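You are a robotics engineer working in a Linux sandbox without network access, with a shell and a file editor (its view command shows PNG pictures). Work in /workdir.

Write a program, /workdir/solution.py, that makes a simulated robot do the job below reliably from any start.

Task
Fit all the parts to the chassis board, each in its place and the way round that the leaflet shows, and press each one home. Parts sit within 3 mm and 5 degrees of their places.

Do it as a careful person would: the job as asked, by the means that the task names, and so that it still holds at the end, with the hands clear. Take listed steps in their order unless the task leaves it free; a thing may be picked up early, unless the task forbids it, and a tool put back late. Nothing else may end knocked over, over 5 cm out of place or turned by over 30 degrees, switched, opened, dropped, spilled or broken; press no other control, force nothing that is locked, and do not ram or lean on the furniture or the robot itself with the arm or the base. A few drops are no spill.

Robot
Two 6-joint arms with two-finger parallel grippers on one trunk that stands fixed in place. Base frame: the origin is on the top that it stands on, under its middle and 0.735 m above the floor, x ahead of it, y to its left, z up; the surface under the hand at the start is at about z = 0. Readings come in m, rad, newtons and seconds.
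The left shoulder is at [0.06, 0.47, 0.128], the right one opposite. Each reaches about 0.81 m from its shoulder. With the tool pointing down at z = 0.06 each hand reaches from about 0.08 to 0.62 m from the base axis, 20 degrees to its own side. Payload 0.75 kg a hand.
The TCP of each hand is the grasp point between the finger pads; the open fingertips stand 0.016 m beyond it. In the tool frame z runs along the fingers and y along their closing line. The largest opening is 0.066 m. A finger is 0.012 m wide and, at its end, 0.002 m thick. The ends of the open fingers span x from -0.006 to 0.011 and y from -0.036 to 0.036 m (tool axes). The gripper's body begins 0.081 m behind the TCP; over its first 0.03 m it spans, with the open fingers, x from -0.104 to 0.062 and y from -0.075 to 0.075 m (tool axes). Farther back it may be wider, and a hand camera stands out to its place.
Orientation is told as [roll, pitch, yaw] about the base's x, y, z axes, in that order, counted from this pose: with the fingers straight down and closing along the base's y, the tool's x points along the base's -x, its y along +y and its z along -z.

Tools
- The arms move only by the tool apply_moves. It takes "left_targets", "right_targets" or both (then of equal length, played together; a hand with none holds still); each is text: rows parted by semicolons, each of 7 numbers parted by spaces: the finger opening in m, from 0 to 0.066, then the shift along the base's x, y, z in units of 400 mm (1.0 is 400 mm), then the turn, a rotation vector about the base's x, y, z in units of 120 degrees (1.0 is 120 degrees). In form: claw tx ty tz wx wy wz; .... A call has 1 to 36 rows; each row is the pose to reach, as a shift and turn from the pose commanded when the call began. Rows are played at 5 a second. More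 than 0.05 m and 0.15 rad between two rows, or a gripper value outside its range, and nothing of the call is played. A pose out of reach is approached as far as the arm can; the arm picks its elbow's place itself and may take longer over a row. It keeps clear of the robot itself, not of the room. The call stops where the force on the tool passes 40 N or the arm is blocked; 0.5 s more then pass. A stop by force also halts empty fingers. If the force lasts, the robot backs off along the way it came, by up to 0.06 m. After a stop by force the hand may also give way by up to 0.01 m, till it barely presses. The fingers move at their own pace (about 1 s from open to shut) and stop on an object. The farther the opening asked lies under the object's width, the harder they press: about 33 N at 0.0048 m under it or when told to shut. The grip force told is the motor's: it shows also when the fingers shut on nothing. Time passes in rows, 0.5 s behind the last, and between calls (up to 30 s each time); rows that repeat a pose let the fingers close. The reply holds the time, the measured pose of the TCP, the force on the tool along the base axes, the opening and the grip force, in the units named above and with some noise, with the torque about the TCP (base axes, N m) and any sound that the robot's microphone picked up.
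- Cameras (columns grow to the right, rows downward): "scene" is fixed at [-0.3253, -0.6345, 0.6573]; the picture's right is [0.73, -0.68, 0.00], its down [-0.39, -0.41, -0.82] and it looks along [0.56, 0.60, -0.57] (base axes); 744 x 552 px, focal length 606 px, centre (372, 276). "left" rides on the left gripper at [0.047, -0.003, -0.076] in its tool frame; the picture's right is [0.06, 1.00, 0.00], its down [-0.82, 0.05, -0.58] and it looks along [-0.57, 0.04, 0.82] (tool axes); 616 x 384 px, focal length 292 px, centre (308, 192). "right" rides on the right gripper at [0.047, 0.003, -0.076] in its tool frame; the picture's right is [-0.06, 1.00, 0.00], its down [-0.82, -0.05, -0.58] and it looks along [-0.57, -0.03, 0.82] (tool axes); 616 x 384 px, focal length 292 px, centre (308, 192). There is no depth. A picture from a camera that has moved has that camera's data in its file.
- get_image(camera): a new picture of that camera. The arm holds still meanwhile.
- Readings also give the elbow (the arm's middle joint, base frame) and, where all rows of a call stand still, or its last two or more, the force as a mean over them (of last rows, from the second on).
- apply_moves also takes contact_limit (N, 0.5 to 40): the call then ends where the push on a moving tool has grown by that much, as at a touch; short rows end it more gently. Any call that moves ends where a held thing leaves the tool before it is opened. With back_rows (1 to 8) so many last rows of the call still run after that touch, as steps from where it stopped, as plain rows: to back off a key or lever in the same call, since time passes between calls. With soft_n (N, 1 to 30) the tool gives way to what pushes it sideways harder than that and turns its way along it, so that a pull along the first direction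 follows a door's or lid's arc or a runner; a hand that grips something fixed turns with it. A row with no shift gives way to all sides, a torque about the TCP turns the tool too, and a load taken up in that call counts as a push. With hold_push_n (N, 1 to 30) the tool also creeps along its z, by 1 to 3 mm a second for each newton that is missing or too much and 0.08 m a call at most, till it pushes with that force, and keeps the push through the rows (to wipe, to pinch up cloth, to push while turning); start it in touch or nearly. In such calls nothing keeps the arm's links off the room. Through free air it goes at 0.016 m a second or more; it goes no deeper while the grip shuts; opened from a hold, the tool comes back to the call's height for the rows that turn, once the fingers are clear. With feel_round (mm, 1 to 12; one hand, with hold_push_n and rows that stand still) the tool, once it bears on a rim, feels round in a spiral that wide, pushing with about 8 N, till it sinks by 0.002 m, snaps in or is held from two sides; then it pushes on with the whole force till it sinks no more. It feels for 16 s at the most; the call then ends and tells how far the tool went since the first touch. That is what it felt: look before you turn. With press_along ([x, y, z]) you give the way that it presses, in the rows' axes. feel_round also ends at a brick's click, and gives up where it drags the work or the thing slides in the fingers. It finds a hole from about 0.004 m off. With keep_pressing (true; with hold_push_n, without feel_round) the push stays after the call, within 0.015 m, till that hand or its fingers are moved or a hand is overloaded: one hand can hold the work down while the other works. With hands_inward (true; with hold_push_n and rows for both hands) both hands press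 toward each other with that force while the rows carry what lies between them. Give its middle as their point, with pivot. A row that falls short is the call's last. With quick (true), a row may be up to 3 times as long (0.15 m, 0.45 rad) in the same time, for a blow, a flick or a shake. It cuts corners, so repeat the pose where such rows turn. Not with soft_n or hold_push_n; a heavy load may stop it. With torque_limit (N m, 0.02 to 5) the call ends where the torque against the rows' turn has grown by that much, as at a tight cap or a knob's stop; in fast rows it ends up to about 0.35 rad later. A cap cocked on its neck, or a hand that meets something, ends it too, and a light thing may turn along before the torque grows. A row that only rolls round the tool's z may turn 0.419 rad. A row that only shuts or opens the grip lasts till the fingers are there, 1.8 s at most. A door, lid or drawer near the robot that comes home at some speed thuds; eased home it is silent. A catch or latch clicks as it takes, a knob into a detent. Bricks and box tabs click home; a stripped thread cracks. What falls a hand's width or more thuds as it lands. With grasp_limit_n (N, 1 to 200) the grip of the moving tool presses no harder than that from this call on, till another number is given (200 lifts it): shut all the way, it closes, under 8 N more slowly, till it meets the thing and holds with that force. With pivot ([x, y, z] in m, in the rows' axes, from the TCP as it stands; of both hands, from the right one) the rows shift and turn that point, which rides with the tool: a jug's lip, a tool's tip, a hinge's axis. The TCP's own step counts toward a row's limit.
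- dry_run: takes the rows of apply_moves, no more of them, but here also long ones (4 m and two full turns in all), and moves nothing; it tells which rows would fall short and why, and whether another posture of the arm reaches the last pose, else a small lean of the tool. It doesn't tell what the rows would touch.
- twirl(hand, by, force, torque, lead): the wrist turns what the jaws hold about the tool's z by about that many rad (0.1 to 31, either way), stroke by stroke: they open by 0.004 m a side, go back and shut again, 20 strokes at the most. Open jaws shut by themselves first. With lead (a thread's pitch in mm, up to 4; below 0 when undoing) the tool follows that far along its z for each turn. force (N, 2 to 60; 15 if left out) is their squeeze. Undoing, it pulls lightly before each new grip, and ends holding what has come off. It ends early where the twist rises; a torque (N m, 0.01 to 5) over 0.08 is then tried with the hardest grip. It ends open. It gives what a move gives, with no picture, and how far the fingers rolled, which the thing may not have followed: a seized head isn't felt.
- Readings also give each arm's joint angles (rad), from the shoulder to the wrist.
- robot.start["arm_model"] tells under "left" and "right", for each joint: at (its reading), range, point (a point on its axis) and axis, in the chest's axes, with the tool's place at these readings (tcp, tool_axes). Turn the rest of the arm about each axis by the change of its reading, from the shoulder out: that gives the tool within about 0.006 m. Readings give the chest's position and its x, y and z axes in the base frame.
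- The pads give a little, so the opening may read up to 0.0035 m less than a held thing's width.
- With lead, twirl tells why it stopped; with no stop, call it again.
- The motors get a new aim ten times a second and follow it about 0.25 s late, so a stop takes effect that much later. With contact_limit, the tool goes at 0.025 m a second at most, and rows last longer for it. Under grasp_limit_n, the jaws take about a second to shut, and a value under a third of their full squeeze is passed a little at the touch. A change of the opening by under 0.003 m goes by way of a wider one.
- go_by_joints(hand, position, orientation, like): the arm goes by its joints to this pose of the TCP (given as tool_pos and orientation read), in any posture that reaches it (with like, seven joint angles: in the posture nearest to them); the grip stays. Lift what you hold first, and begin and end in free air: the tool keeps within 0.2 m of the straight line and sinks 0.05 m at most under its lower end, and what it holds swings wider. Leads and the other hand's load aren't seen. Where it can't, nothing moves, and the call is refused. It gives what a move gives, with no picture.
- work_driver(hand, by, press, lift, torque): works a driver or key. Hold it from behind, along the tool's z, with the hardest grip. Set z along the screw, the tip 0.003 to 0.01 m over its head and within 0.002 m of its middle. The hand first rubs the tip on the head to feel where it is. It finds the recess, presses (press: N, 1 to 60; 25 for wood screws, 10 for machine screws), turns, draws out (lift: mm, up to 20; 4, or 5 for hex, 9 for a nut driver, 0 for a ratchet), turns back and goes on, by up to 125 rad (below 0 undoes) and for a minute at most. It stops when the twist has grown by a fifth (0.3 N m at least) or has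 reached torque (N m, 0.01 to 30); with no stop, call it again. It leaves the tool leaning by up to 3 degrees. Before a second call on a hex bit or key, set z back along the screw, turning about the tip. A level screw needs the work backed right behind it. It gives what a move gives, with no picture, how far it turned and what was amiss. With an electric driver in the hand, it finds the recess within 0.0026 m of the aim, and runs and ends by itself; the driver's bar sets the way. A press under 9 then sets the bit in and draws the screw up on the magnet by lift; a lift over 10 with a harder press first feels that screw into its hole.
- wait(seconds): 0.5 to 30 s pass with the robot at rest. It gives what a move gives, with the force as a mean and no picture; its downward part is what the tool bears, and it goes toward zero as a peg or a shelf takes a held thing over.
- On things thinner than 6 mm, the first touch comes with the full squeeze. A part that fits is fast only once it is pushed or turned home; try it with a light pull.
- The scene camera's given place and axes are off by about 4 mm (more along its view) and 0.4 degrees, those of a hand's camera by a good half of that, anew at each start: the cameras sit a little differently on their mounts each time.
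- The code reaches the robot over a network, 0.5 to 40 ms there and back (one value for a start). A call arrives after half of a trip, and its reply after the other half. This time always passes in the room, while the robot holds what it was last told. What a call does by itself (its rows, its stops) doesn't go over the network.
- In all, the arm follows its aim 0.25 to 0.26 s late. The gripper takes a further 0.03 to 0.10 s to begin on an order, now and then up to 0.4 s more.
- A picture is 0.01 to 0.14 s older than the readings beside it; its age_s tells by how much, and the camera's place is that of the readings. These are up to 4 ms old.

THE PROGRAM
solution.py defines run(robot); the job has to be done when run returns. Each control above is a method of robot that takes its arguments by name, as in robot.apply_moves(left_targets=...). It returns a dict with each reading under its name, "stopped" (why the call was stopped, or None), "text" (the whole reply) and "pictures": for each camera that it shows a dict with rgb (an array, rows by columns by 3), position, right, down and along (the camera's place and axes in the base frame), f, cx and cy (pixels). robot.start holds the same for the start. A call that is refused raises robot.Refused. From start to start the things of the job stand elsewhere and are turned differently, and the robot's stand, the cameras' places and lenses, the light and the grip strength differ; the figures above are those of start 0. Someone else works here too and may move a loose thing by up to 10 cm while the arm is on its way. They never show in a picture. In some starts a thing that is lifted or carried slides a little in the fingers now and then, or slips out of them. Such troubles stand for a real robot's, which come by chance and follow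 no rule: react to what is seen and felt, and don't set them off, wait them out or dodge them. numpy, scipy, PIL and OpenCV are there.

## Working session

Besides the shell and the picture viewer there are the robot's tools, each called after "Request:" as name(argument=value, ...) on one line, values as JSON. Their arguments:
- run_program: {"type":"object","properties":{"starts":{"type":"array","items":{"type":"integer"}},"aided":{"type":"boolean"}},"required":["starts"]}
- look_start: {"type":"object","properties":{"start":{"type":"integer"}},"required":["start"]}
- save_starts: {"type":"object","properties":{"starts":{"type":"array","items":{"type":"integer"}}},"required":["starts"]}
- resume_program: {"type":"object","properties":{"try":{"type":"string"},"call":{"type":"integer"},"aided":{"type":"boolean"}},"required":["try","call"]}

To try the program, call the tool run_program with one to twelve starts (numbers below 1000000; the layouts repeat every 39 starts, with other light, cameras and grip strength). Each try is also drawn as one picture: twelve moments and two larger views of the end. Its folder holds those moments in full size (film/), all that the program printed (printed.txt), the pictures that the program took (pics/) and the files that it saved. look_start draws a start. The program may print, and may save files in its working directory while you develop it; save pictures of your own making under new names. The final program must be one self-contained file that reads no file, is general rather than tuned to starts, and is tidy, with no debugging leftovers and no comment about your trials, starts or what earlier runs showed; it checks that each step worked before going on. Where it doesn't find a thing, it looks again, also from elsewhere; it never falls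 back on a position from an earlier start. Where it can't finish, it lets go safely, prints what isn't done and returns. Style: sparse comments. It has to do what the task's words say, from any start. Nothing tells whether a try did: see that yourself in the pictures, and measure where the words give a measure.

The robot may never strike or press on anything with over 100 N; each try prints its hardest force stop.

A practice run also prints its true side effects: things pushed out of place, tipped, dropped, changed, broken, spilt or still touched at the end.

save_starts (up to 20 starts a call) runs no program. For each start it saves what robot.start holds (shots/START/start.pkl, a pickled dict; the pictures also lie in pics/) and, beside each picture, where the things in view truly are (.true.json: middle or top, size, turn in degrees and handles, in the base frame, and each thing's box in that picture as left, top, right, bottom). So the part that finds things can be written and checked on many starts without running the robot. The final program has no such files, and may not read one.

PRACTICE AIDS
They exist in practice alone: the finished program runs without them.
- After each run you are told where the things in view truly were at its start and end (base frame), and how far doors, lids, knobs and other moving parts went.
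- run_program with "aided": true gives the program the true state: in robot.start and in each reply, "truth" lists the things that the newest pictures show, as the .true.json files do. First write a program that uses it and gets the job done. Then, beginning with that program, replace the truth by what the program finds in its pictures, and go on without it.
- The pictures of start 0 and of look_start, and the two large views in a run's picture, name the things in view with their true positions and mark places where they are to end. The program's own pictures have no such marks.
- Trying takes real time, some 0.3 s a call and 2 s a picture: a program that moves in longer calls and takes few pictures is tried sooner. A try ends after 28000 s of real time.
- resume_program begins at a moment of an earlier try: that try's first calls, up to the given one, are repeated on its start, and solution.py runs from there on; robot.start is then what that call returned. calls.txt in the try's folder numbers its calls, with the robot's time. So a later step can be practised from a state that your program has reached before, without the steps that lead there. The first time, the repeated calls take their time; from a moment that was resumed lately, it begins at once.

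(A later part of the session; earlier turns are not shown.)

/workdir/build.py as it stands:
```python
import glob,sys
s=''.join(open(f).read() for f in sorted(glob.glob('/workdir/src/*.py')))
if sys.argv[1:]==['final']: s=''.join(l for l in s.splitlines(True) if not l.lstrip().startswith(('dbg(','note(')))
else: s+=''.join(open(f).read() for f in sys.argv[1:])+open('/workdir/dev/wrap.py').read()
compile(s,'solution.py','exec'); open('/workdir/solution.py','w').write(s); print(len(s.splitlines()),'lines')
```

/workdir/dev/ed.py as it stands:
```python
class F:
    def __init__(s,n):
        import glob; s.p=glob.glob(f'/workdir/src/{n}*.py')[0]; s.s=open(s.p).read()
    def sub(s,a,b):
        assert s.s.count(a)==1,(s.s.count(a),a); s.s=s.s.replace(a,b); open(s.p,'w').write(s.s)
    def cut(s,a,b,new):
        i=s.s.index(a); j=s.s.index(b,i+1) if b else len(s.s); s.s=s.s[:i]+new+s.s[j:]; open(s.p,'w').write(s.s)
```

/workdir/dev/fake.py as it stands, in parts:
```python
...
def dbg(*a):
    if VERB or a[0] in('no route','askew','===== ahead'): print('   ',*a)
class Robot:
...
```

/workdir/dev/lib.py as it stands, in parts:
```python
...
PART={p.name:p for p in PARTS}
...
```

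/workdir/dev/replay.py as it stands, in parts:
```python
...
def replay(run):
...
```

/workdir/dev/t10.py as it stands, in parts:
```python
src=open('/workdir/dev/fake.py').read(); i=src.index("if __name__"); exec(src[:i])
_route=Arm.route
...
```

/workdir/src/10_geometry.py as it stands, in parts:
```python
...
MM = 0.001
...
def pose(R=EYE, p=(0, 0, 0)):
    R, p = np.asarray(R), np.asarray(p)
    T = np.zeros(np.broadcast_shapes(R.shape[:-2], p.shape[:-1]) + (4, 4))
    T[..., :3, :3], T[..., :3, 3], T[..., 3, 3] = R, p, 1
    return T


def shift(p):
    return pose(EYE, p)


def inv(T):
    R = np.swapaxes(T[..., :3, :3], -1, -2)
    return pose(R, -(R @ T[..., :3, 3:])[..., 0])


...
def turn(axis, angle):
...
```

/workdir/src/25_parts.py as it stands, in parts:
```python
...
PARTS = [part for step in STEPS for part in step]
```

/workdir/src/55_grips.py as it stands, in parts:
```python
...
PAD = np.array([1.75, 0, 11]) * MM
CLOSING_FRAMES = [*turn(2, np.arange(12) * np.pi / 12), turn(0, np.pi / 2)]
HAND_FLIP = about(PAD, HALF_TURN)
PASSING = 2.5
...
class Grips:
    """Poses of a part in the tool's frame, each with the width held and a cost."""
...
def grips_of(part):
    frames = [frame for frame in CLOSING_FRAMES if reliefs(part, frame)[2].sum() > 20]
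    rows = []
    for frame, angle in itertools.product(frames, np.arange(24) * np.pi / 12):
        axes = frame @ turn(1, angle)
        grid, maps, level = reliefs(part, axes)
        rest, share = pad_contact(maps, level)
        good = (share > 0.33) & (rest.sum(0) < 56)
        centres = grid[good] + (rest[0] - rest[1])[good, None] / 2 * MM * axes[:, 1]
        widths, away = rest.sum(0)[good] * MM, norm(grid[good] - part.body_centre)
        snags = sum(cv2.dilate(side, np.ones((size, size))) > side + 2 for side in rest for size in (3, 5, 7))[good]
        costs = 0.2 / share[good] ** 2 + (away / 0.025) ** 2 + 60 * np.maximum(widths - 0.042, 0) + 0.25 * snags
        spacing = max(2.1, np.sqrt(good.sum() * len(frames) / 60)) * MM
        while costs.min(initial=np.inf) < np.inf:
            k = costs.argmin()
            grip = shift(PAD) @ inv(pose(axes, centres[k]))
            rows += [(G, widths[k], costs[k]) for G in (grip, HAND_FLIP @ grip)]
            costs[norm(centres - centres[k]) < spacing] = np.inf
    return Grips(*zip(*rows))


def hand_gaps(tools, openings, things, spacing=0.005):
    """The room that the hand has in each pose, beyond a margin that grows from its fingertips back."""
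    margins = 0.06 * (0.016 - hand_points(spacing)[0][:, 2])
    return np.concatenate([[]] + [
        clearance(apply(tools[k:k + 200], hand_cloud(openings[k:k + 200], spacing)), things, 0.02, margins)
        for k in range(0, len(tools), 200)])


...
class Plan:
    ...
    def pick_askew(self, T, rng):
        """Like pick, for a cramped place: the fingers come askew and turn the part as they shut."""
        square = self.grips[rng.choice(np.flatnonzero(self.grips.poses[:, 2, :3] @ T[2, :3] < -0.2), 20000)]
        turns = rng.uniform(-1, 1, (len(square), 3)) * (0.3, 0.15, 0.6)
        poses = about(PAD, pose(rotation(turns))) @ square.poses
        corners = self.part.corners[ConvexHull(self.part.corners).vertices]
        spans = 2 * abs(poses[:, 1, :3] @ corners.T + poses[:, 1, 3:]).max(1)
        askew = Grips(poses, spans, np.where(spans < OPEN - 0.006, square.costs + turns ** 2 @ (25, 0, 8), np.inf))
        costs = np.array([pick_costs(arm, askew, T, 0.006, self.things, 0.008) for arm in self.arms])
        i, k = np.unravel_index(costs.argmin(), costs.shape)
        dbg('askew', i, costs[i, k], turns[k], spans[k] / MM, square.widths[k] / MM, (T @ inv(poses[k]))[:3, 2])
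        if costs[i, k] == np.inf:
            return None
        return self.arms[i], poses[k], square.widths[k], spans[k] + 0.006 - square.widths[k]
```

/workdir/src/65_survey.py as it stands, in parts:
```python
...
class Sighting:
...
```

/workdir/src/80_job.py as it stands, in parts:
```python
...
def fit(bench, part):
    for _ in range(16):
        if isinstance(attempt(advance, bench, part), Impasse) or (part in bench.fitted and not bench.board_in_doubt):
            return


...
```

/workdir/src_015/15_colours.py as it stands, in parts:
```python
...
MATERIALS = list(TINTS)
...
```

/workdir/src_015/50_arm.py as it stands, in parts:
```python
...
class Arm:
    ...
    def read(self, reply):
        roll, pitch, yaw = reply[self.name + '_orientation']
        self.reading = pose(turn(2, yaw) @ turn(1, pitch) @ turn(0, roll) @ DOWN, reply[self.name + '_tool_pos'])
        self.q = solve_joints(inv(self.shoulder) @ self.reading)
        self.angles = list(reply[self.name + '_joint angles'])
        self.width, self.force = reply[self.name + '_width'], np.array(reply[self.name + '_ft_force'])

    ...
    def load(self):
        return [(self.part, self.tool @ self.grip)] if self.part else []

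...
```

Request:
run_program(starts=[14,24,16,4,36], aided=true)

```text
start 14: the program ran to its end; ended at 207 s after 102 calls; force stops 0; side effects: none; picture: runs/017_start14/film.png
truly, at the start (base frame, m): chassis board middle [0.305, -0.07, 0.027], turned -90.0 degrees; green module card middle [0.412, 0.21, 0.043], turned -90.0 degrees; red module card middle [0.33, -0.28, 0.043], turned -90.0 degrees; blue module card middle [0.248, 0.28, 0.043], turned -90.0 degrees; yellow module card middle [0.412, -0.28, 0.043], turned -90.0 degrees; flyback transformer middle [0.184, 0.254, 0.042], turned 19.0 degrees; silver heat sink middle [0.304, -0.477, 0.018], turned -4.0 degrees; yellow transformer middle [0.511, -0.339, 0.017], turned -16.0 degrees; gold heat sink middle [0.295, 0.403, 0.009], turned 10.0 degrees; tuner can middle [0.461, 0.039, 0.034], turned -177.0 degrees; large blue capacitor middle [0.412, -0.405, 0.04], turned -49.0 degrees; small brown capacitor middle [0.35, 0.342, 0.011], turned -4.0 degrees; delay line middle [0.355, 0.38, 0.005], turned 155.0 degrees; mains choke middle [0.438, -0.186, 0.019], turned -68.0 degrees; fuse carrier middle [0.5, 0.233, 0.006], turned 101.0 degrees; blue relay middle [0.25, -0.273, 0.031], turned 45.0 degrees
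truly, at the end (base frame, m): chassis board middle [0.305, -0.07, 0.027], turned -90.0 degrees; green module card middle [0.412, 0.21, 0.043], turned -90.0 degrees; red module card middle [0.334, -0.279, 0.043], turned -91.0 degrees; blue module card middle [0.248, 0.28, 0.043], turned -90.0 degrees; yellow module card middle [0.416, -0.28, 0.043], turned -91.0 degrees; flyback transformer middle [0.184, 0.254, 0.042], turned 19.0 degrees; silver heat sink middle [0.304, -0.478, 0.018], turned -3.0 degrees; yellow transformer middle [0.511, -0.339, 0.017], turned -16.0 degrees; gold heat sink middle [0.295, 0.403, 0.009], turned 10.0 degrees; tuner can middle [0.461, 0.039, 0.034], turned -177.0 degrees; large blue capacitor middle [0.273, 0.032, 0.054], turned -90.0 degrees; small brown capacitor middle [0.35, 0.342, 0.011], turned -4.0 degrees; delay line middle [0.355, 0.38, 0.005], turned 155.0 degrees; long chip middle [0.187, -0.285, 0.018], turned 110.0 degrees; mains choke middle [0.438, -0.186, 0.019], turned -68.0 degrees; fuse carrier middle [0.5, 0.233, 0.006], turned 101.0 degrees
blue capacitor: it sticks in the foam
Not fitted: green card, red card, blue card, yellow card, flyback transformer, silver heat sink, yellow transformer, gold heat sink, tuner, brown capacitor, delay line, long chip, mains choke, fuse carrier, relay, thermistor, short chip
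real 265 in calls 253, calls 102 pics 24 sim 207

start 24: the program ran to its end; ended at 115 s after 52 calls; force stops 0; side effects: none; picture: runs/017_start24/film.png
truly, at the start (base frame, m): chassis board middle [0.355, -0.02, 0.027], turned -90.0 degrees; green module card middle [0.462, 0.26, 0.043], turned -90.0 degrees; red module card middle [0.38, -0.23, 0.043], turned -90.0 degrees; blue module card middle [0.298, 0.33, 0.043], turned -90.0 degrees; yellow module card middle [0.462, -0.23, 0.043], turned -90.0 degrees; flyback transformer middle [0.248, 0.435, 0.017], turned 16.0 degrees; silver heat sink middle [0.526, -0.402, 0.017], turned 44.0 degrees; yellow transformer middle [0.244, -0.452, 0.014], turned 104.0 degrees; gold heat sink middle [0.323, 0.437, 0.009], turned 15.0 degrees; tuner can middle [0.213, 0.241, 0.017], turned 0.0 degrees; large blue capacitor middle [0.506, -0.471, 0.013], turned 58.0 degrees; small brown capacitor middle [0.384, 0.276, 0.034], turned 40.0 degrees; delay line middle [0.544, 0.264, 0.009], turned -136.0 degrees; long chip middle [0.364, -0.466, 0.007], turned 75.0 degrees; mains choke middle [0.204, -0.324, 0.009], turned -62.0 degrees; fuse carrier middle [0.486, 0.404, 0.011], turned -5.0 degrees
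truly, at the end (base frame, m): chassis board middle [0.355, -0.02, 0.027], turned -90.0 degrees; green module card middle [0.463, 0.258, 0.043], turned -90.0 degrees; red module card middle [0.38, -0.23, 0.043], turned -90.0 degrees; blue module card middle [0.3, 0.33, 0.043], turned -91.0 degrees; yellow module card middle [0.462, -0.23, 0.043], turned -90.0 degrees; flyback transformer middle [0.248, 0.435, 0.017], turned 16.0 degrees; silver heat sink middle [0.526, -0.402, 0.017], turned 44.0 degrees; yellow transformer middle [0.244, -0.452, 0.014], turned 104.0 degrees; gold heat sink middle [0.323, 0.437, 0.009], turned 15.0 degrees; tuner can middle [0.213, 0.241, 0.017], turned 0.0 degrees; large blue capacitor middle [0.506, -0.471, 0.013], turned 58.0 degrees; small brown capacitor middle [0.323, 0.038, 0.048], turned -90.0 degrees; delay line middle [0.544, 0.264, 0.009], turned -136.0 degrees; long chip middle [0.364, -0.466, 0.007], turned 75.0 degrees; mains choke middle [0.204, -0.324, 0.009], turned -62.0 degrees; fuse carrier middle [0.486, 0.404, 0.011], turned -5.0 degrees
Not fitted: green card, red card, blue card, yellow card, flyback transformer, silver heat sink, yellow transformer, gold heat sink, tuner, blue capacitor, delay line, long chip, mains choke, fuse carrier, relay, thermistor, short chip
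real 137 in calls 127, calls 52 pics 15 sim 115

start 16: the program ran to its end; ended at 103 s after 49 calls; force stops 0; side effects: none; picture: runs/017_start16/film.png
truly, at the start (base frame, m): chassis board middle [0.355, 0.03, 0.027], turned -90.0 degrees; green module card middle [0.462, 0.31, 0.043], turned -90.0 degrees; red module card middle [0.38, -0.18, 0.043], turned -90.0 degrees; blue module card middle [0.298, 0.38, 0.043], turned -90.0 degrees; yellow module card middle [0.462, -0.18, 0.043], turned -90.0 degrees; flyback transformer middle [0.57, 0.3, 0.021], turned 156.0 degrees; silver heat sink middle [0.22, -0.077, 0.02], turned 71.0 degrees; yellow transformer middle [0.472, -0.411, 0.019], turned -87.0 degrees; gold heat sink middle [0.245, 0.29, 0.022], turned -38.0 degrees; tuner can middle [0.491, 0.172, 0.036], turned 12.0 degrees; large blue capacitor middle [0.188, -0.359, 0.012], turned -90.0 degrees; small brown capacitor middle [0.231, 0.369, 0.021], turned 180.0 degrees; delay line middle [0.389, 0.415, 0.034], turned 50.0 degrees; long chip middle [0.204, -0.234, 0.008], turned -88.0 degrees; mains choke middle [0.478, -0.088, 0.022], turned 41.0 degrees; fuse carrier middle [0.337, 0.475, 0.011], turned 8.0 degrees
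truly, at the end (base frame, m): chassis board middle [0.355, 0.03, 0.027], turned -90.0 degrees; green module card middle [0.462, 0.309, 0.043], turned -90.0 degrees; red module card middle [0.38, -0.18, 0.043], turned -90.0 degrees; blue module card middle [0.298, 0.379, 0.043], turned -90.0 degrees; yellow module card middle [0.462, -0.18, 0.043], turned -90.0 degrees; flyback transformer middle [0.57, 0.3, 0.021], turned 156.0 degrees; silver heat sink middle [0.22, -0.077, 0.02], turned 71.0 degrees; yellow transformer middle [0.472, -0.411, 0.019], turned -87.0 degrees; gold heat sink middle [0.245, 0.289, 0.022], turned -40.0 degrees; tuner can middle [0.491, 0.172, 0.036], turned 13.0 degrees; small brown capacitor middle [0.231, 0.369, 0.021], turned 180.0 degrees; delay line middle [0.325, 0.041, 0.049], turned -90.0 degrees; long chip middle [0.204, -0.234, 0.008], turned -88.0 degrees; mains choke middle [0.477, -0.091, 0.021], turned 38.0 degrees; fuse carrier middle [0.337, 0.475, 0.011], turned 8.0 degrees; white thermistor middle [0.55, -0.239, 0.007], turned -94.0 degrees
Not fitted: green card, red card, blue card, yellow card, flyback transformer, silver heat sink, yellow transformer, gold heat sink, tuner, blue capacitor, brown capacitor, long chip, mains choke, fuse carrier, relay, thermistor, short chip
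real 124 in calls 118, calls 49 pics 12 sim 103

start 4: the program ran to its end; ended at 104 s after 45 calls; force stops 0; side effects: none; picture: runs/017_start4/film.png
truly, at the start (base frame, m): chassis board middle [0.355, 0.03, 0.027], turned -90.0 degrees; green module card middle [0.462, 0.31, 0.043], turned -90.0 degrees; red module card middle [0.38, -0.18, 0.043], turned -90.0 degrees; blue module card middle [0.298, 0.38, 0.043], turned -90.0 degrees; yellow module card middle [0.462, -0.18, 0.043], turned -90.0 degrees; flyback transformer middle [0.576, 0.35, 0.02], turned 18.0 degrees; silver heat sink middle [0.527, -0.306, 0.017], turned 0.0 degrees; yellow transformer middle [0.555, -0.301, 0.018], turned 1.0 degrees; gold heat sink middle [0.47, 0.441, 0.014], turned -6.0 degrees; tuner can middle [0.458, 0.24, 0.04], turned -90.0 degrees; large blue capacitor middle [0.367, -0.388, 0.013], turned 10.0 degrees; small brown capacitor middle [0.224, 0.469, 0.01], turned 166.0 degrees; delay line middle [0.493, 0.186, 0.016], turned -91.0 degrees; long chip middle [0.404, -0.418, 0.007], turned 30.0 degrees; mains choke middle [0.51, -0.079, 0.019], turned 28.0 degrees; fuse carrier middle [0.237, 0.239, 0.022], turned 148.0 degrees
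truly, at the end (base frame, m): chassis board middle [0.355, 0.03, 0.027], turned -90.0 degrees; green module card middle [0.462, 0.31, 0.043], turned -90.0 degrees; red module card middle [0.38, -0.18, 0.043], turned -90.0 degrees; blue module card middle [0.298, 0.38, 0.043], turned -90.0 degrees; yellow module card middle [0.462, -0.18, 0.043], turned -90.0 degrees; flyback transformer middle [0.576, 0.35, 0.02], turned 18.0 degrees; silver heat sink middle [0.527, -0.306, 0.017], turned 0.0 degrees; yellow transformer middle [0.555, -0.301, 0.018], turned 1.0 degrees; gold heat sink middle [0.47, 0.441, 0.014], turned -6.0 degrees; tuner can middle [0.458, 0.24, 0.04], turned -90.0 degrees; large blue capacitor middle [0.367, -0.388, 0.013], turned 10.0 degrees; small brown capacitor middle [0.224, 0.469, 0.01], turned 166.0 degrees; delay line middle [0.493, 0.186, 0.016], turned -91.0 degrees; long chip middle [0.404, -0.418, 0.007], turned 30.0 degrees; mains choke middle [0.326, 0.3, 0.031], turned -179.0 degrees; fuse carrier middle [0.237, 0.239, 0.022], turned 148.0 degrees
Not fitted: green card, red card, blue card, yellow card, flyback transformer, silver heat sink, yellow transformer, gold heat sink, tuner, blue capacitor, brown capacitor, delay line, long chip, mains choke, fuse carrier, relay, thermistor, short chip
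real 111 in calls 88, calls 45 pics 13 sim 104

start 36: the program ran to its end; ended at 439 s after 194 calls; force stops 0; side effects: none; picture: runs/017_start36/film.png
truly, at the start (base frame, m): chassis board middle [0.305, 0.08, 0.027], turned -90.0 degrees; green module card middle [0.412, 0.36, 0.043], turned -90.0 degrees; red module card middle [0.33, -0.13, 0.043], turned -90.0 degrees; blue module card middle [0.248, 0.43, 0.043], turned -90.0 degrees; yellow module card middle [0.412, -0.13, 0.043], turned -90.0 degrees; flyback transformer middle [0.146, 0.318, 0.022], turned 77.0 degrees; silver heat sink middle [0.478, -0.216, 0.015], turned -90.0 degrees; yellow transformer middle [0.52, -0.291, 0.017], turned -25.0 degrees; gold heat sink middle [0.248, 0.29, 0.04], turned -90.0 degrees; tuner can middle [0.355, 0.514, 0.023], turned -156.0 degrees; large blue capacitor middle [0.33, -0.2, 0.039], turned -90.0 degrees; small brown capacitor middle [0.508, 0.396, 0.01], turned 135.0 degrees; delay line middle [0.187, 0.423, 0.016], turned -58.0 degrees; long chip middle [0.148, -0.267, 0.008], turned 93.0 degrees; mains choke middle [0.488, -0.27, 0.008], turned -159.0 degrees; fuse carrier middle [0.467, 0.331, 0.022], turned -11.0 degrees
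truly, at the end (base frame, m): chassis board middle [0.305, 0.08, 0.027], turned -90.0 degrees; green module card middle [0.412, 0.36, 0.043], turned -90.0 degrees; red module card middle [0.33, -0.13, 0.043], turned -90.0 degrees; blue module card middle [0.384, -0.406, 0.004], turned -48.0 degrees; yellow module card middle [0.412, -0.13, 0.043], turned -90.0 degrees; flyback transformer middle [0.146, 0.318, 0.022], turned 77.0 degrees; silver heat sink middle [0.478, -0.216, 0.015], turned -90.0 degrees; yellow transformer middle [0.52, -0.291, 0.017], turned -25.0 degrees; gold heat sink middle [0.248, 0.29, 0.04], turned -90.0 degrees; tuner can middle [0.355, 0.514, 0.023], turned -156.0 degrees; large blue capacitor middle [0.33, -0.2, 0.039], turned -90.0 degrees; small brown capacitor middle [0.508, 0.396, 0.01], turned 135.0 degrees; delay line middle [0.187, 0.423, 0.016], turned -58.0 degrees; long chip middle [0.148, -0.267, 0.008], turned 93.0 degrees; mains choke middle [0.488, -0.27, 0.008], turned -159.0 degrees; fuse carrier middle [0.467, 0.331, 0.022], turned -11.0 degrees
blue card: it has slid in the fingers
The job takes too long.
Not fitted: green card, red card, blue card, yellow card, flyback transformer, silver heat sink, yellow transformer, gold heat sink, tuner, blue capacitor, brown capacitor, delay line, long chip, mains choke, fuse carrier, relay, thermistor, short chip
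real 463 in calls 418, calls 194 pics 73 sim 439
```

```bash
cd /workdir && cut -c1-230 runs/017_start36/dbg.txt | grep -v "settled\|meeting" | head -70; echo; cut -c1-250 runs/017_start14/dbg.txt | grep -v "settled\|meeting" | head -24
```

```text
[0] case 36
[0] ===== blue card
[5] scan [ 0.22 -0.2   0.03] 1.0000001 True
[7] scan [ 0.5  -0.31  0.01] 0.9854137 True
[9] scan [ 0.41 -0.05  0.05] 0.95585996 True
[11] scan [ 0.14 -0.    0.01] 0.9489131 True
[13] scan [ 0.24 -0.38  0.01] 0.833688 True
[15] scan [ 0.08 -0.21  0.01] 0.42297462 True
[17] scan [ 0.35 -0.    0.04] 0.33298147 True
[19] scan [ 0.48 -0.41  0.01] 0.29028106 True
[21] scan [ 0.32 -0.14  0.03] 0.20523755 True
[23] scan [ 0.33 -0.42  0.01] 0.16425988 True
[25] scan [ 0.06 -0.08  0.01] 0.14471854 True
[28] scan [0.33 0.36 0.03] 1.0000001 True
[30] scan [0.22 0.21 0.04] 0.97049236 True
[32] scan [0.52 0.46 0.01] 0.9110847 True
[34] scan [0.1  0.28 0.01] 0.6806033 True
[36] scan [0.2  0.53 0.01] 0.6609428 True
[38] scan [0.52 0.57 0.01] 0.40523016 True
[40] scan [0.42 0.21 0.02] 0.3623429 True
[42] scan [0.23 0.42 0.03] 0.20650893 True
[44] scan [0.1  0.59 0.01] 0.17719163 True
[46] scan [0.43 0.38 0.03] 0.14549707 True
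[53] examine [156.   324.     5.03] 0.88 
[53]    sight [('long chip', 0.39), ('flyback transformer', 0.73), ('short chip', 0.51), ('yellow transformer', 0.39)]
[61] examine [ 152.   -260.      5.03] 0.87 
[61]    sight [('silver heat sink', 0.47), ('short chip', 0.63), ('long chip', 0.64), ('thermistor', 0.48), ('fuse carrier', 0.62), ('brown capacitor', 0.25)]
[68] examine [ 528.   -288.      5.03] 0.87 
[68]    sight [('yellow transformer', 0.77), ('short chip', 0.44), ('mains choke', 0.36), ('yellow card', 0.04), ('fuse carrier', 0.31)]
[76] examine [ 528.   -180.      5.03] 0.84 
[76]    sight [('thermistor', 0.83), ('fuse carrier', 0.14), ('brown capacitor', 0.17), ('short chip', 0.3)]
[84] examine [508.   460.     5.03] 0.82 
[84]    sight [('short chip', 0.73), ('fuse carrier', 0.37), ('mains choke', 0.36)]
[90] examine [508.   396.     5.03] 0.84 
[90]    sight [('brown capacitor', 0.77), ('mains choke', 0.0), ('short chip', 0.15), ('fuse carrier', -0.66)]
[97] examine [ 420.   -132.     29.03] 0.79 
[97]    sight [('yellow card', 0.71), ('yellow transformer', -0.06), ('gold heat sink', 0.21), ('fuse carrier', -0.21)]
[105] examine [ 332.   -124.     29.03] 0.84 
[105]    sight [('fuse carrier', 0.26), ('red card', 0.74), ('flyback transformer', -0.26)]
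[112] examine [416.   376.    29.03] 0.76 
[112]    sight [('green card', 0.7), ('short chip', 0.31), ('thermistor', 0.13), ('fuse carrier', 0.2)]
[118] examine [464.   332.    17.03] 0.76 
[118]    sight [('fuse carrier', 0.72), ('red card', 0.18), ('flyback transformer', -0.1)]
[125] examine [504.   304.     5.03] 0.66 
[125]    sight [('thermistor', 0.25), ('silver heat sink', 0.31), ('short chip', 0.33), ('blue card', 0.04), ('tuner', 0.23)]
[131] examine [256.   444.    29.03] 0.63 
[131]    sight [('blue capacitor', 0.11), ('blue card', 0.66), ('short chip', 0.26)]
[138] LOCATED blue card [250.42 432.34  44.33] moved [ 0.27 -0.01  0.32] up [-0.  0.  1.] share 0.68 lead 2.45
[138] pick left 6.92 pad [-6.36  1.   41.94] spare 14.0
[143] pre [-0.3   0.16  0.14] 0.54 share 0.7 6.97
[146] width 1.3 for 2.0
[158] inspect left [3.17 0.94 5.8 ] [-0.1   0.79 -0.06] share 0.73 lead 3.0 squint [-0.02 -0.02  0.03] rest [0.55 0.54 0.99]
[158] held cost [1.68] seat [7.78] pad [-9.14  0.43 48.67] up [-0.72  0.   -0.69] pass 516
[164] pre [-0.16 -0.54  0.08] 0.47 share 0.27 5.36
[169] width 8.0 for 6.2
[182] inspect right [ 2.45 -1.45 -4.57] [ 2.41 -2.25  1.36] share 0.59 lead 1.55 squint [-0.25  0.09  0.4 ] rest [0.29 0.23 1.  ]
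[182] held cost [1.28] seat [3.98] pad [ 6.86  0.55 10.67] up [ 0.53  0.05 -0.84] pass None
[188] slides 1.2 0.67 6.03 0.76
[188] hover slid 6.03 seat [ 0.05 -0.14 -0.12 -0.47 -2.07  1.4 ] 0.92 2773.41
[189] SETBACK it has slid in the fingers

[0] case 14
[0] ===== blue capacitor
[9] LOCATED blue capacitor [ 411.17 -406.51   41.82] moved [-0.05  0.12 -0.64] up [-0.01  0.    1.  ] share 0.62 lead 0.34
[9] pick right 2.21 pad [ 0.    1.   19.05] spare 14.0
[13] pre [-0.33 -0.14  0.98] 1.12 share 0.46 11.98
[16] width 23.6 for 24.499975
[17] foam fits [array([-0.01,  0.95, -0.63]), array([-0.01,  0.95, -0.66]), array([0.08, 0.9 , 0.95])] [0.9 0.9 0.9]
[17] tipping 0.83 0.77 1.0 closing [-1.    0.09 -0.  ]
[19] levered 31.3 36.36 [-0.5 -4.   7.3]
[21] foam fits [array([ 8.19,  8.85, 40.74]), array([ -2.88,   4.1 , -31.79]), array([ -2.87,   4.11, -32.42])] [0.38 0.2  0.2 ]
[24] foam fits [array([ -1.16,   3.41, -23.81]), array([ -1.16,   3.41, -23.83]), array([ -1.16,   3.41, -23.86])] [0.88 0.88 0.88]
[26] SETBACK it sticks in the foam
[26] ===== blue capacitor
[33] LOCATED blue capacitor [ 391.49 -428.48   37.69] moved [-19.68 -21.97  -4.13] up [-0.7  -0.71  0.  ] share 0.7 lead 0.68
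[33] pick right 4.18 pad [-0.   -0.04 10.99] spare 14.0
[36] pre [ 0.09 -0.16 -0.5 ] 0.86 share 0.81 13.42
[40] width 23.6 for 24.492903
[52] inspect right [ 0.35  0.24 -1.31] [4.23 0.35 3.09] share 0.76 lead 2.4 squint [-0.03 -0.13  0.21] rest [0.27 0.25 1.21]
[52] held cost [0.57] seat [inf] pad [-0.   -1.37 12.12] up [0.87 0.01 0.5 ] pass 124
[56] pre [-0.72  1.15 -1.2 ] 1.59 share 0.51 10.61
[60] width 23.7 for 24.899986
[73] inspect left [-0.01 -0.03 -0.17] [-0.95  0.11  3.95] share 0.62 lead 1.05 squint [-0.03  0.02 -0.28] rest [0.23 0.19 0.28]
[73] held cost [0.53] seat [0.95] pad [-0.27  0.02 12.44] up [-0.01 -0.01 -1.  ] pass None
[78] slides 0.51 0.66 1.12 0.68
```

```bash
cd /workdir
ls shots/2 shots/2/pics; python3 - <<'E'
import json,glob,numpy as np
for s in range(39):
    seen={}
    for f in glob.glob(f'shots/{s}/pics/*.true.json'):
        d=json.load(open(f)); L=d if isinstance(d,list) else d.get('things',d)
        if s==2 and not seen: print(str(L)[:700])
        for t in L: seen[t['name']]=t
    for n,t in seen.items():
        m=t.get('middle')
        if m and min(np.hypot(m[0]-.06,m[1]-y) for y in (.47,-.47))<.165: print(s,n,m,t.get('size'),t.get('turn_deg',t.get('turn')),round(min(np.hypot(m[0]-.06,m[1]-y) for y in (.47,-.47)),3))
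E
```

```text
shots/2:
pics
start.pkl

shots/2/pics:
000_left.json
000_left.png
000_left.true.json
000_right.json
000_right.png
000_right.true.json
000_scene.json
000_scene.png
000_scene.true.json
[{'name': 'chassis board', 'centre': [0.305, 0.03, 0.027], 'size': [0.286, 0.21, 0.032], 'yaw': -90.0, 'tilt': 0, 'foot_top_z': [0.011, 0.043], 'box': [314, 193, 536, 372]}, {'name': 'green module card', 'centre': [0.412, 0.31, 0.043], 'size': [0.052, 0.009, 0.052], 'yaw': -90.0, 'tilt': 0, 'foot_top_z': [0.018, 0.069], 'box': [191, 311, 208, 339]}, {'name': 'red module card', 'centre': [0.33, -0.18, 0.043], 'size': [0.052, 0.009, 0.052], 'yaw': -90.0, 'tilt': 0, 'foot_top_z': [0.018, 0.069], 'box': [487, 177, 513, 215]}, {'name': 'blue module card', 'centre': [0.248, 0.38, 0.043], 'size': [0.052, 0.009, 0.052], 'yaw': -90.0, 'tilt': 0, 'foot_top_z': [0.018, 0.069], 'box': [215, 419, 223, 44
```

```bash
cd /workdir && cat src/50*
```

```text
# ---------------------------------------------------------------- an arm

OPEN, EMPTY = 0.066, 0.0003
ERROR_SPREAD = np.r_[[0.015] * 3, [0.04] * 3, [0.003] * 3, [0.008] * 3, 0.0012, 0.0012, 0.004, [0.003] * 3]
FRICTION = np.array([4.7, 11.7, 8.8, 2.5, 2.3, 6.4]) / 1000
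LEAD = np.array([-FRICTION, FRICTION])
STIFFNESS = np.array([90, 215, 240, 50, 95, 15])
SOFTNESS = np.array([0, 2.45, 2.65, 9.5, 6, 5]) / 1000


def camera_pose(picture):
    u, _, v = np.linalg.svd(np.array([picture['right'], picture['down'], picture['along']]).T)
    return pose(u @ v, picture['position'])


def adjoint(T):
    R = T[:3, :3]
    return np.block([[R, np.cross(T[:3, 3], R.T).T], [0 * R, R]])


def fingers(tool, opening):
    return [(model, tool @ shift((0, side * opening / 2, 0))) for side, model in FINGERS.items()]


def hand(tool, opening):
    return fingers(tool, opening) + [(PALM, tool), (CAMERA_BODY, tool)]


@lru_cache(None)
def hand_points(spacing):
    """Points on the shut hand, densest at the fingertips, and the way each goes as it opens."""
    clouds = [(PALM.cloud(max(0.018, 2 * spacing)), 0), (CAMERA_BODY.cloud(2 * spacing), 0)]
    for side, model in FINGERS.items():
        for scale, low, high in ((0.6, -0.008, 1), (1, -0.04, -0.008), (1.6, -1, -0.04)):
            points = model.cloud(scale * spacing)
            clouds.append((points[(points[:, 2] > low) & (points[:, 2] <= high)], side))
    return np.concatenate([c for c, _ in clouds]), np.concatenate([0 * c + (0, side / 2, 0) for c, side in clouds])


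def hand_cloud(opening, spacing=0.012):
    points, ways = hand_points(spacing)
    return points + np.minimum(opening, OPEN)[..., None, None] * ways


class Arm:
    """Joint angles are those that the motors read; poses are true ones once the errors are known."""

    def __init__(self, name, start):
        self.name, self.side = name, 1 if name == 'left' else -1
        self.shoulder = shift((0.06, 0.47 * self.side, 0.128))
        self.errors, self.squint, self.snags = np.zeros(18), pose(), []
        self.read(start)
        self.mount_reading = inv(self.reading) @ camera_pose(start['pictures'][name])
        self.command = pose(DOWN, self.reading[:3, 3] + 0.0085 * UP)
        self.command_known, self.lead = False, LEAD
        self.opening, self.part, self.grip, self.trail = OPEN, None, None, self.q[None]

    def read(self, reply):
        roll, pitch, yaw = reply[self.name + '_orientation']
        self.reading = pose(turn(2, yaw) @ turn(1, pitch) @ turn(0, roll) @ DOWN, reply[self.name + '_tool_pos'])
        self.q = solve_joints(inv(self.shoulder) @ self.reading)
        self.angles = list(reply[self.name + '_joint angles'])
        self.width, self.force = reply[self.name + '_width'], np.array(reply[self.name + '_ft_force'])

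    def joints_of_picture(self, picture):
        return solve_joints(inv(self.shoulder) @ camera_pose(picture) @ inv(self.mount_reading))

    @property
    def base(self):
        return self.shoulder @ exp6(self.errors[6:12])

    @property
    def mount(self):
        return self.mount_reading @ exp6(self.errors[12:])

    @property
    def tool(self):
        return self.tool_at(self.q)

    @property
    def commanded_joints(self):
        return solve_joints(inv(self.shoulder) @ self.command)

    def tool_at(self, q):
        return self.base @ chain(q + self.errors[:6])[2]

    def joints_for(self, tool):
        return solve_joints(inv(self.base) @ tool) - self.errors[:6]

    def joints_to_look(self, eyes, directions, rolls):
        """What is looked at comes a little above the picture's middle, clear of the fingers."""
        return self.joints_for(pose(facing(directions, rolls) @ turn(0, -0.25), eyes) @ inv(self.mount))

    def command_for(self, q, heading):
        """The joint command that leaves the arm at q, against its weight and its joints' friction."""
        return q - SOFTNESS * gravity_torque(q) + (self.lead * [1 - heading, 1 + heading]).mean(0)

    def strain(self, force, point):
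        """How far the joints' commands must lie ahead of them to push with this force at this point."""
        axes, points, tool = chain(self.q + self.errors[:6])
        return np.cross(axes, at(tool, point) - points) @ force / STIFFNESS

    def links(self, q):
        axes, points, _ = chain(q + self.errors[:6])
        poses = []
        for a, b in ((points[..., 0, :], points[..., 2, :]), (points[..., 2, :], points[..., 4, :])):
            y, z = axes[..., 1, :], unit(b - a)
            poses.append(self.base @ pose(np.stack([np.cross(y, z), y, z], -1), a))
        return list(zip(LINKS, poses))

    def load(self):
        return [(self.part, self.tool @ self.grip)] if self.part else []

    def body(self):
        return hand(self.tool, self.width) + self.links(self.q)

    def room(self, q, things):
        """Clearance of hand, load and forearm in each of the postures."""
        cloud = hand_cloud(max(self.width, self.opening))
        if self.part:
            cloud = np.r_[cloud, apply(self.grip, self.part.cloud(0.008))]
        points = apply(self.tool_at(q), cloud)
        (upper, upper_pose), (fore, fore_pose) = self.links(q)
        own = clearance(apply(inv(upper_pose), points), [(upper, pose())])
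        snags = [0.1 * norm((q - snag) * (1, 1, 1, 0.5, 0.5, 0.2)) for snag in self.snags]
        return np.min([own, *snags, clearance(np.concatenate([points, apply(fore_pose, fore.cloud(0.04))], -2), things)], 0)

    def route(self, goal, things, margin=0.02):
        """Postures from here to the goal with free straight ways between them, or None."""
        ends = np.array([self.q, goal])
        tools, tight = self.tool_at(ends), self.room(ends, things) - 0.002

        def free(postures):
            away = abs(postures[:, None] - ends).max(-1)
            return self.room(postures, things) >= np.minimum(margin, (tight + 0.04 * away).min(-1))

        def open_between(a, b):
            return free(np.linspace(a, b, int(abs(a - b) @ (25, 25, 25, 12, 12, 7)) + 3)).all()

        if open_between(*ends):
            self.trail = np.r_[self.trail, ends][-12:]
            return ends
        rng = np.random.default_rng(0)
        lifts = [shift(d * UP) @ tools @ shift(-b * UP) for d in (0, 0.04, 0.1, 0.16) for b in (0, 0.04, 0.1) if d or b]
        strays = ends + rng.normal(size=(200, 2, 6)) * rng.uniform(0.03, 0.2, (200, 2, 1)) * (1, 1, 1, 2, 2, 3)
        strays = np.concatenate([q[free(q)][:20] for q in np.swapaxes(strays, 0, 1)])
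        near = np.r_[self.joints_for(np.concatenate(lifts)), strays, self.trail]
        mixed = self.q + (goal - self.q) * rng.uniform(-0.3, 1.3, (150, 6)).clip(0, 1) + rng.normal(0, 0.25, (150, 6))
        nodes = np.r_[near, mixed - rng.random((150, 1)) * (0, 0.7, 0, 0, 0, 0)]
        nodes = np.r_[ends, nodes[(joint_room(nodes) > 0) & free(nodes)]]
        cost = norm((nodes[:, None] - nodes) * (1, 1, 1, 0.5, 0.5, 0.3)) + 0.1
        cost[0, 1], checked = np.inf, set()
        for _ in range(300):
            before, path = dijkstra(cost, indices=0, return_predecessors=True)[1], [1]
            while path[0] > 0:
                path.insert(0, before[path[0]])
            if path[0] < 0:
                break
            for i, j in zip(path, path[1:]):
                if (i, j) not in checked and not open_between(nodes[i], nodes[j]):
                    cost[i, j] = np.inf
                    cost[:, j] += 0.1
                    cost[i] += 0.1
                    break
                checked.add((i, j))
            else:
                self.trail = np.r_[self.trail, nodes[path]][-12:]
                return nodes[path]
        return None


def calibrate(arms, sightings, chassis):
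    """Fits the arms' errors and the chassis' place to sightings: (arm, q, chassis in camera, covariance)."""
    for rounds in range(8):
        A = np.diag(np.r_[ERROR_SPREAD, ERROR_SPREAD, 1, 1, 1] ** -2.0)
        b = -A @ np.r_[arms[0].errors, arms[1].errors, 0, 0, 0]
        for arm, q, seen, covariance in sightings:
            k, to_board = 18 * arms.index(arm), inv(chassis @ shift(PRINT.centre))
            axes, points, _ = chain(q + arm.errors[:6])
            camera = arm.tool_at(q) @ arm.mount
            J = np.zeros((6, 39))
            J[:, k:k + 6] = adjoint(to_board @ arm.base) @ np.c_[np.cross(points, axes), axes].T
            J[:, k + 6:k + 18] = np.c_[adjoint(to_board @ arm.base), adjoint(to_board @ camera)]
            J[:, 36:] = -adjoint(to_board @ chassis)[:, (0, 1, 5)]
            error = -log6(about(-PRINT.centre, inv(chassis) @ camera @ seen))
            jitter = adjoint(to_board @ camera) * np.repeat([0.00015, 0.0006], 3)
            W = np.linalg.inv(covariance + jitter @ jitter.T)
            W /= 1 + (rounds > 1) * (error @ W @ error) / 20
            A, b = A + J.T @ W @ J, b + J.T @ W @ error
        step = np.linalg.solve(A, b)
        arms[0].errors, arms[1].errors = arms[0].errors + step[:18], arms[1].errors + step[18:36]
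        chassis = chassis @ pose(turn(2, step[38]), (*step[36:38], 0))
    return chassis
```

```bash
cd /workdir && cat > dev/t27.py <<'E'
# synthetic check: can each part of each layout be picked (truth poses, all resting orientations that match)?
exec(open('/workdir/dev/replay.py').read())
import json
def dbg(*a): pass
NAMES={'green module card':'green card','red module card':'red card','blue module card':'blue card','yellow module card':'yellow card','tuner can':'tuner','large blue capacitor':'blue capacitor','small brown capacitor':'brown capacitor','blue relay':'relay','white thermistor':'thermistor'}
def truth(s):
    seen={}
    for f in glob.glob(f'/workdir/shots/{s}/pics/*.true.json'):
        for t in json.load(open(f)): seen[NAMES.get(t['name'],t['name'])]=t
    return seen
if __name__=='__main__':
  for s in range(39):
    for n,t in truth(s).items():
        m=t['centre']; r=min(np.hypot(m[0]-.06,m[1]-y) for y in (.47,-.47))
        if r<.17 and n in PART: print(s,n,m,t['size'],t['yaw'],t['tilt'],t['foot_top_z'],round(r,3))
  print([len([n for n in truth(s) if n in PART]) for s in range(39)]); print(truth(2).keys())
E
python3 dev/t27.py
```

```text
Traceback (most recent call last):
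  File "/workdir/dev/t27.py", line 13, in <module>
    for n,t in truth(s).items():
               ~~~~~^^^
  File "/workdir/dev/t27.py", line 9, in truth
    for t in json.load(open(f)): seen[NAMES.get(t['name'],t['name'])]=t
                                                ~^^^^^^^^
TypeError: string indices must be integers, not 'str'
```

```bash
cd /workdir && sed -i "s/for t in json.load(open(f)):/for t in json.load(open(f))['things']:/" dev/t27.py && python3 dev/t27.py
```

```text
0 blue capacitor [0.111, -0.31, 0.013] [0.024, 0.025, 0.044] 76.0 90 [-0.003, 0.028] 0.168
0 brown capacitor [0.202, 0.404, 0.01] [0.02, 0.02, 0.034] -44.0 90 [0.0, 0.02] 0.157
2 brown capacitor [0.18, 0.479, 0.01] [0.02, 0.02, 0.034] -173.0 90 [-0.001, 0.021] 0.12
4 brown capacitor [0.224, 0.469, 0.01] [0.02, 0.02, 0.034] 166.0 90 [0.0, 0.02] 0.164
10 brown capacitor [0.212, 0.454, 0.01] [0.02, 0.02, 0.034] 16.0 90 [-0.004, 0.024] 0.153
16 blue capacitor [0.188, -0.359, 0.012] [0.024, 0.025, 0.044] -90.0 90 [-0.004, 0.029] 0.169
18 flyback transformer [0.224, 0.453, 0.02] [0.042, 0.035, 0.06] 105.0 92 [-0.002, 0.043] 0.165
20 fuse carrier [0.187, 0.384, 0.006] [0.027, 0.011, 0.022] -77.0 90 [0.0, 0.011] 0.153
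21 long chip [0.181, -0.378, 0.018] [0.052, 0.015, 0.014] -55.0 0 [0.011, 0.025] 0.152
22 brown capacitor [0.185, 0.396, 0.021] [0.02, 0.02, 0.034] -104.0 90 [0.01, 0.033] 0.145
25 mains choke [0.205, -0.41, 0.012] [0.024, 0.018, 0.028] 58.0 90 [0.0, 0.024] 0.157
28 yellow transformer [0.181, -0.359, 0.014] [0.034, 0.028, 0.038] -70.0 92 [-0.001, 0.028] 0.164
28 brown capacitor [0.187, 0.372, 0.01] [0.02, 0.02, 0.034] 91.0 90 [-0.002, 0.022] 0.16
31 brown capacitor [0.192, 0.385, 0.01] [0.02, 0.02, 0.034] 108.0 90 [-0.001, 0.021] 0.157
32 delay line [0.197, 0.44, 0.005] [0.034, 0.009, 0.034] 74.0 90 [0.0, 0.009] 0.14
34 mains choke [0.186, -0.491, 0.012] [0.024, 0.018, 0.028] 34.0 90 [0.0, 0.024] 0.128
34 relay [0.207, -0.415, 0.01] [0.02, 0.016, 0.027] -116.0 90 [0.0, 0.02] 0.157
36 delay line [0.187, 0.423, 0.016] [0.034, 0.009, 0.034] -58.0 90 [0.011, 0.02] 0.135
[15, 15, 15, 15, 15, 15, 15, 15, 15, 15, 15, 15, 15, 15, 15, 15, 15, 15, 15, 15, 15, 15, 15, 15, 15, 15, 15, 15, 15, 15, 15, 15, 15, 15, 15, 15, 15, 15, 15]
dict_keys(['chassis board', 'green card', 'red card', 'blue card', 'yellow card', 'flyback transformer', 'silver heat sink', 'yellow transformer', 'gold heat sink', 'tuner', 'blue capacitor', 'brown capacitor', 'delay line', 'long chip', 'mains choke', 'fuse carrier'])
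```

```bash
cd /workdir && cat > dev/t28.py <<'E'
__name__='x'
exec(open('/workdir/dev/t27.py').read()); exec(open('/workdir/dev/fake.py').read())
def dbg(*a):
    if a[0] in('no route','askew','pick','far'): print('      ',*a)
for s,name,base in ((2,'brown capacitor',turn(0,np.pi/2)),(34,'mains choke',turn(1,np.pi/2)),(32,'delay line',turn(0,np.pi/2)),(36,'delay line',turn(0,np.pi/2)))[int(sys.argv[1])::2]:
  tr=truth(s); d=shift((np.array(tr['green card']['centre'])-truth(14)['green card']['centre'])); p=PART[name]; t=tr[name]
  for dy in (0,90,180,270):
    r=Robot(s); b=r.b; b.chassis=d@CH[14]; b.mat=d@ROOM[14]; b.leaflet=b.mat@shift([0,.163,0]); b.keep_out=[]; b.fitted=PARTS[:PARTS.index(p)]
    R=turn(2,np.radians(t['yaw']+dy))@base; b.loose={p:Sighting(p,pose(R,t['centre']-R@p.centre),.6,1)}
    print(s,name,dy); fit(b,p); print('   ->',p in b.fitted,r.n,flush=True)
E
(timeout 500 python3 dev/t28.py 0 > tmp/a0 2>&1 &  timeout 500 python3 dev/t28.py 1 > tmp/a1 2>&1; wait); cat tmp/a0 tmp/a1 | cut -c1-200
```

```text
2 brown capacitor 0
       far [np.float64(0.187), np.float64(0.213), np.float64(0.209)]
       pick left 5.108504443288764 pad [-0.    0.   14.05] spare 14.0
   -> True 2
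2 brown capacitor 90
       far [np.float64(0.187), np.float64(0.213), np.float64(0.209)]
       pick left 4.8358457668061945 pad [-0.    -0.268  9.586] spare 14.0
   -> True 2
2 brown capacitor 180
       far [np.float64(0.187), np.float64(0.213), np.float64(0.209)]
       pick left 6.3257221809356725 pad [ 0.902  7.562 14.05 ] spare 14.0
   -> True 2
2 brown capacitor 270
       far [np.float64(0.187), np.float64(0.213), np.float64(0.209)]
       pick left 8.216462183182834 pad [ 0.     0.5   13.184] spare 14.0
   -> True 3
32 delay line 0
       far [np.float64(0.191), np.float64(0.217), np.float64(0.214)]
       pick left 7.123697384266705 pad [ 0.     3.536 20.124] spare 14.0
   -> True 3
32 delay line 90
       far [np.float64(0.191), np.float64(0.217), np.float64(0.214)]
       pick left 5.511176325808442 pad [-0.776  2.898 14.   ] spare 14.0
   -> True 2
32 delay line 180
       far [np.float64(0.191), np.float64(0.217), np.float64(0.214)]
       pick left 4.471286158416764 pad [ 0.     3.157 14.189] spare 14.0
   -> True 2
32 delay line 270
       far [np.float64(0.191), np.float64(0.217), np.float64(0.214)]
       pick left 5.5091303296920096 pad [ 0.776  2.898 14.   ] spare 14.0
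   -> True 2
34 mains choke 0
       far [np.float64(0.192), np.float64(0.212), np.float64(0.208)]
       pick None 40 pad None spare None
       askew 1 1.6267807019268317 [ 0.031  0.046 -0.158] 22.949416068880886 15.997236 [-0.395 -0.233 -0.889]
   -> True 3
34 mains choke 90
       far [np.float64(0.192), np.float64(0.212), np.float64(0.208)]
       pick None 40 pad None spare None
       askew 0 inf [ 0.152 -0.128 -0.573] 37.939928969610364 15.997236 [ 0.384 -0.251 -0.889]
mains choke: no hand can get at it
   -> False 0
34 mains choke 180
       far [np.float64(0.192), np.float64(0.212), np.float64(0.208)]
       pick None 40 pad None spare None
       askew 0 inf [ 0.152 -0.128 -0.573] 37.939928969610364 15.997236 [ 0.251  0.384 -0.889]
mains choke: no hand can get at it
   -> False 0
34 mains choke 270
       far [np.float64(0.192), np.float64(0.212), np.float64(0.208)]
       pick None 40 pad None spare None
       askew 1 1.555117207730683 [-0.005 -0.113  0.061] 20.09833304774409 15.997236 [-0.339  0.488 -0.804]
   -> True 3
36 delay line 0
       far [np.float64(0.183), np.float64(0.217), np.float64(0.214)]
       pick None 40 pad None spare None
       askew 0 5.37015659539439 [-0.108 -0.082  0.434] 45.04444158403109 28.0 [-0.268  0.199 -0.943]
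   -> True 2
36 delay line 90
       far [np.float64(0.183), np.float64(0.217), np.float64(0.214)]
       pick None 40 pad None spare None
       askew 0 4.880361797866268 [0.007 0.078 0.302] 48.218342459693574 34.0 [-0.213  0.377 -0.901]
   -> True 3
36 delay line 180
       far [np.float64(0.183), np.float64(0.217), np.float64(0.214)]
       pick None 40 pad None spare None
       askew 0 6.261126571672052 [ 0.219  0.049 -0.401] 44.63959704203757 34.0 [-0.454 -0.046 -0.89 ]
   -> True 3
36 delay line 270
       far [np.float64(0.183), np.float64(0.217), np.float64(0.214)]
       pick None 40 pad None spare None
       askew 0 3.0718394345880253 [-0.113  0.027  0.441] 51.55198083664486 34.0 [-0.328  0.33  -0.885]
   -> True 2
```

```bash
cd /workdir && cat > tmp/e.py <<'E'
exec(open('dev/ed.py').read())
f=F('55')
f.sub("    for frame, angle in itertools.product(frames, np.arange(24) * np.pi / 12):\n        axes = frame @ turn(1, angle)\n","    for frame, approach in itertools.product(frames, APPROACHES):\n        axes = frame @ approach\n")
f.sub("HAND_FLIP = ","APPROACHES = turn(1, np.arange(24) * np.pi / 12)\nHAND_FLIP = ")
f.sub('''def hand_gaps(''','''def pin_grips(part):
    """Makeshift grips between the part's top and the tip of a pin."""
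    centres = [(*solid.corners.mean(0)[:2], part.centre[2]) for solid in part.solids if MATERIALS[solid.material] == 'pin']
    return [(flip @ shift(PAD) @ inv(pose(CLOSING_FRAMES[-1] @ approach, centre)), (part.high - part.low)[2] - MM, 5)
            for centre in centres for approach in APPROACHES for flip in (pose(), HAND_FLIP)]


def hand_gaps(''')
f.sub('''        square = self.grips[rng.choice(np.flatnonzero(self.grips.poses[:, 2, :3] @ T[2, :3] < -0.2), 20000)]
''','''        square = Grips(*zip(*zip(self.grips.poses, self.grips.widths, self.grips.costs), *3 * pin_grips(self.part)))
        square = square[rng.choice(np.flatnonzero(square.poses[:, 2, :3] @ T[2, :3] < -0.2), 20000)]
''')
E
python3 tmp/e.py; sed -i "s/\[int(sys.argv\[1\])::2\]/[1+2*int(sys.argv[1])::4]/" dev/t28.py
(timeout 500 python3 dev/t28.py 0 > tmp/a0 2>&1 &  timeout 500 python3 dev/t28.py 1 > tmp/a1 2>&1; wait); cat tmp/a0 tmp/a1 | grep -v far| cut -c1-200
```

```text
34 mains choke 0
       pick None 40 pad None spare None
       askew 1 1.7222598079419777 [ 0.06  -0.007 -0.157] 22.706159970660995 15.997236594557762 [-0.449 -0.23  -0.863]
   -> True 3
34 mains choke 90
       pick None 40 pad None spare None
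       askew 1 6.083354972269203 [ 0.112  0.037 -0.273] 29.694721531555356 26.799999999999997 [-0.433 -0.166 -0.886]
   -> True 2
34 mains choke 180
       pick None 40 pad None spare None
       askew 1 6.3083075415091985 [-0.113 -0.012  0.311] 30.558083860001155 26.799999999999997 [-0.368  0.345 -0.864]
   -> True 2
34 mains choke 270
       pick None 40 pad None spare None
       askew 1 1.6955248899629733 [-0.048 -0.124  0.059] 20.16018845341082 15.990165993571281 [-0.379  0.47  -0.797]
   -> True 3
36 delay line 0
       pick None 40 pad None spare None
       askew 0 4.702207385284126 [0.066 0.031 0.285] 39.44457617120377 28.00000086426735 [-0.195  0.444 -0.874]
   -> True 2
36 delay line 90
       pick None 40 pad None spare None
       askew 0 7.1747530061128 [-0.2    0.145 -0.28 ] 47.955572992380084 28.00000086426735 [-0.609 -0.127 -0.783]
   -> True 2
36 delay line 180
       pick None 40 pad None spare None
       askew 0 inf [ 0.152 -0.128 -0.573] 38.31352720068584 34.00000184774399 [ 0.593  0.58  -0.558]
delay line: no hand can get at it
   -> False 0
36 delay line 270
       pick None 40 pad None spare None
       askew 0 3.4564126379807805 [-0.132  0.123  0.375] 46.81228638333301 34.00000184774399 [-0.284  0.256 -0.924]
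   -> True 2
```

```bash
cd /workdir && printf '\nTIME_ALLOWED = 4200\n' > dev/cap.py && python3 build.py dev/cap.py && rm -rf src_018 && cp -r src src_018
df -h . | tail -1
```

```text
2341 lines
/dev/vda        252G   14G   68G  17% /
```

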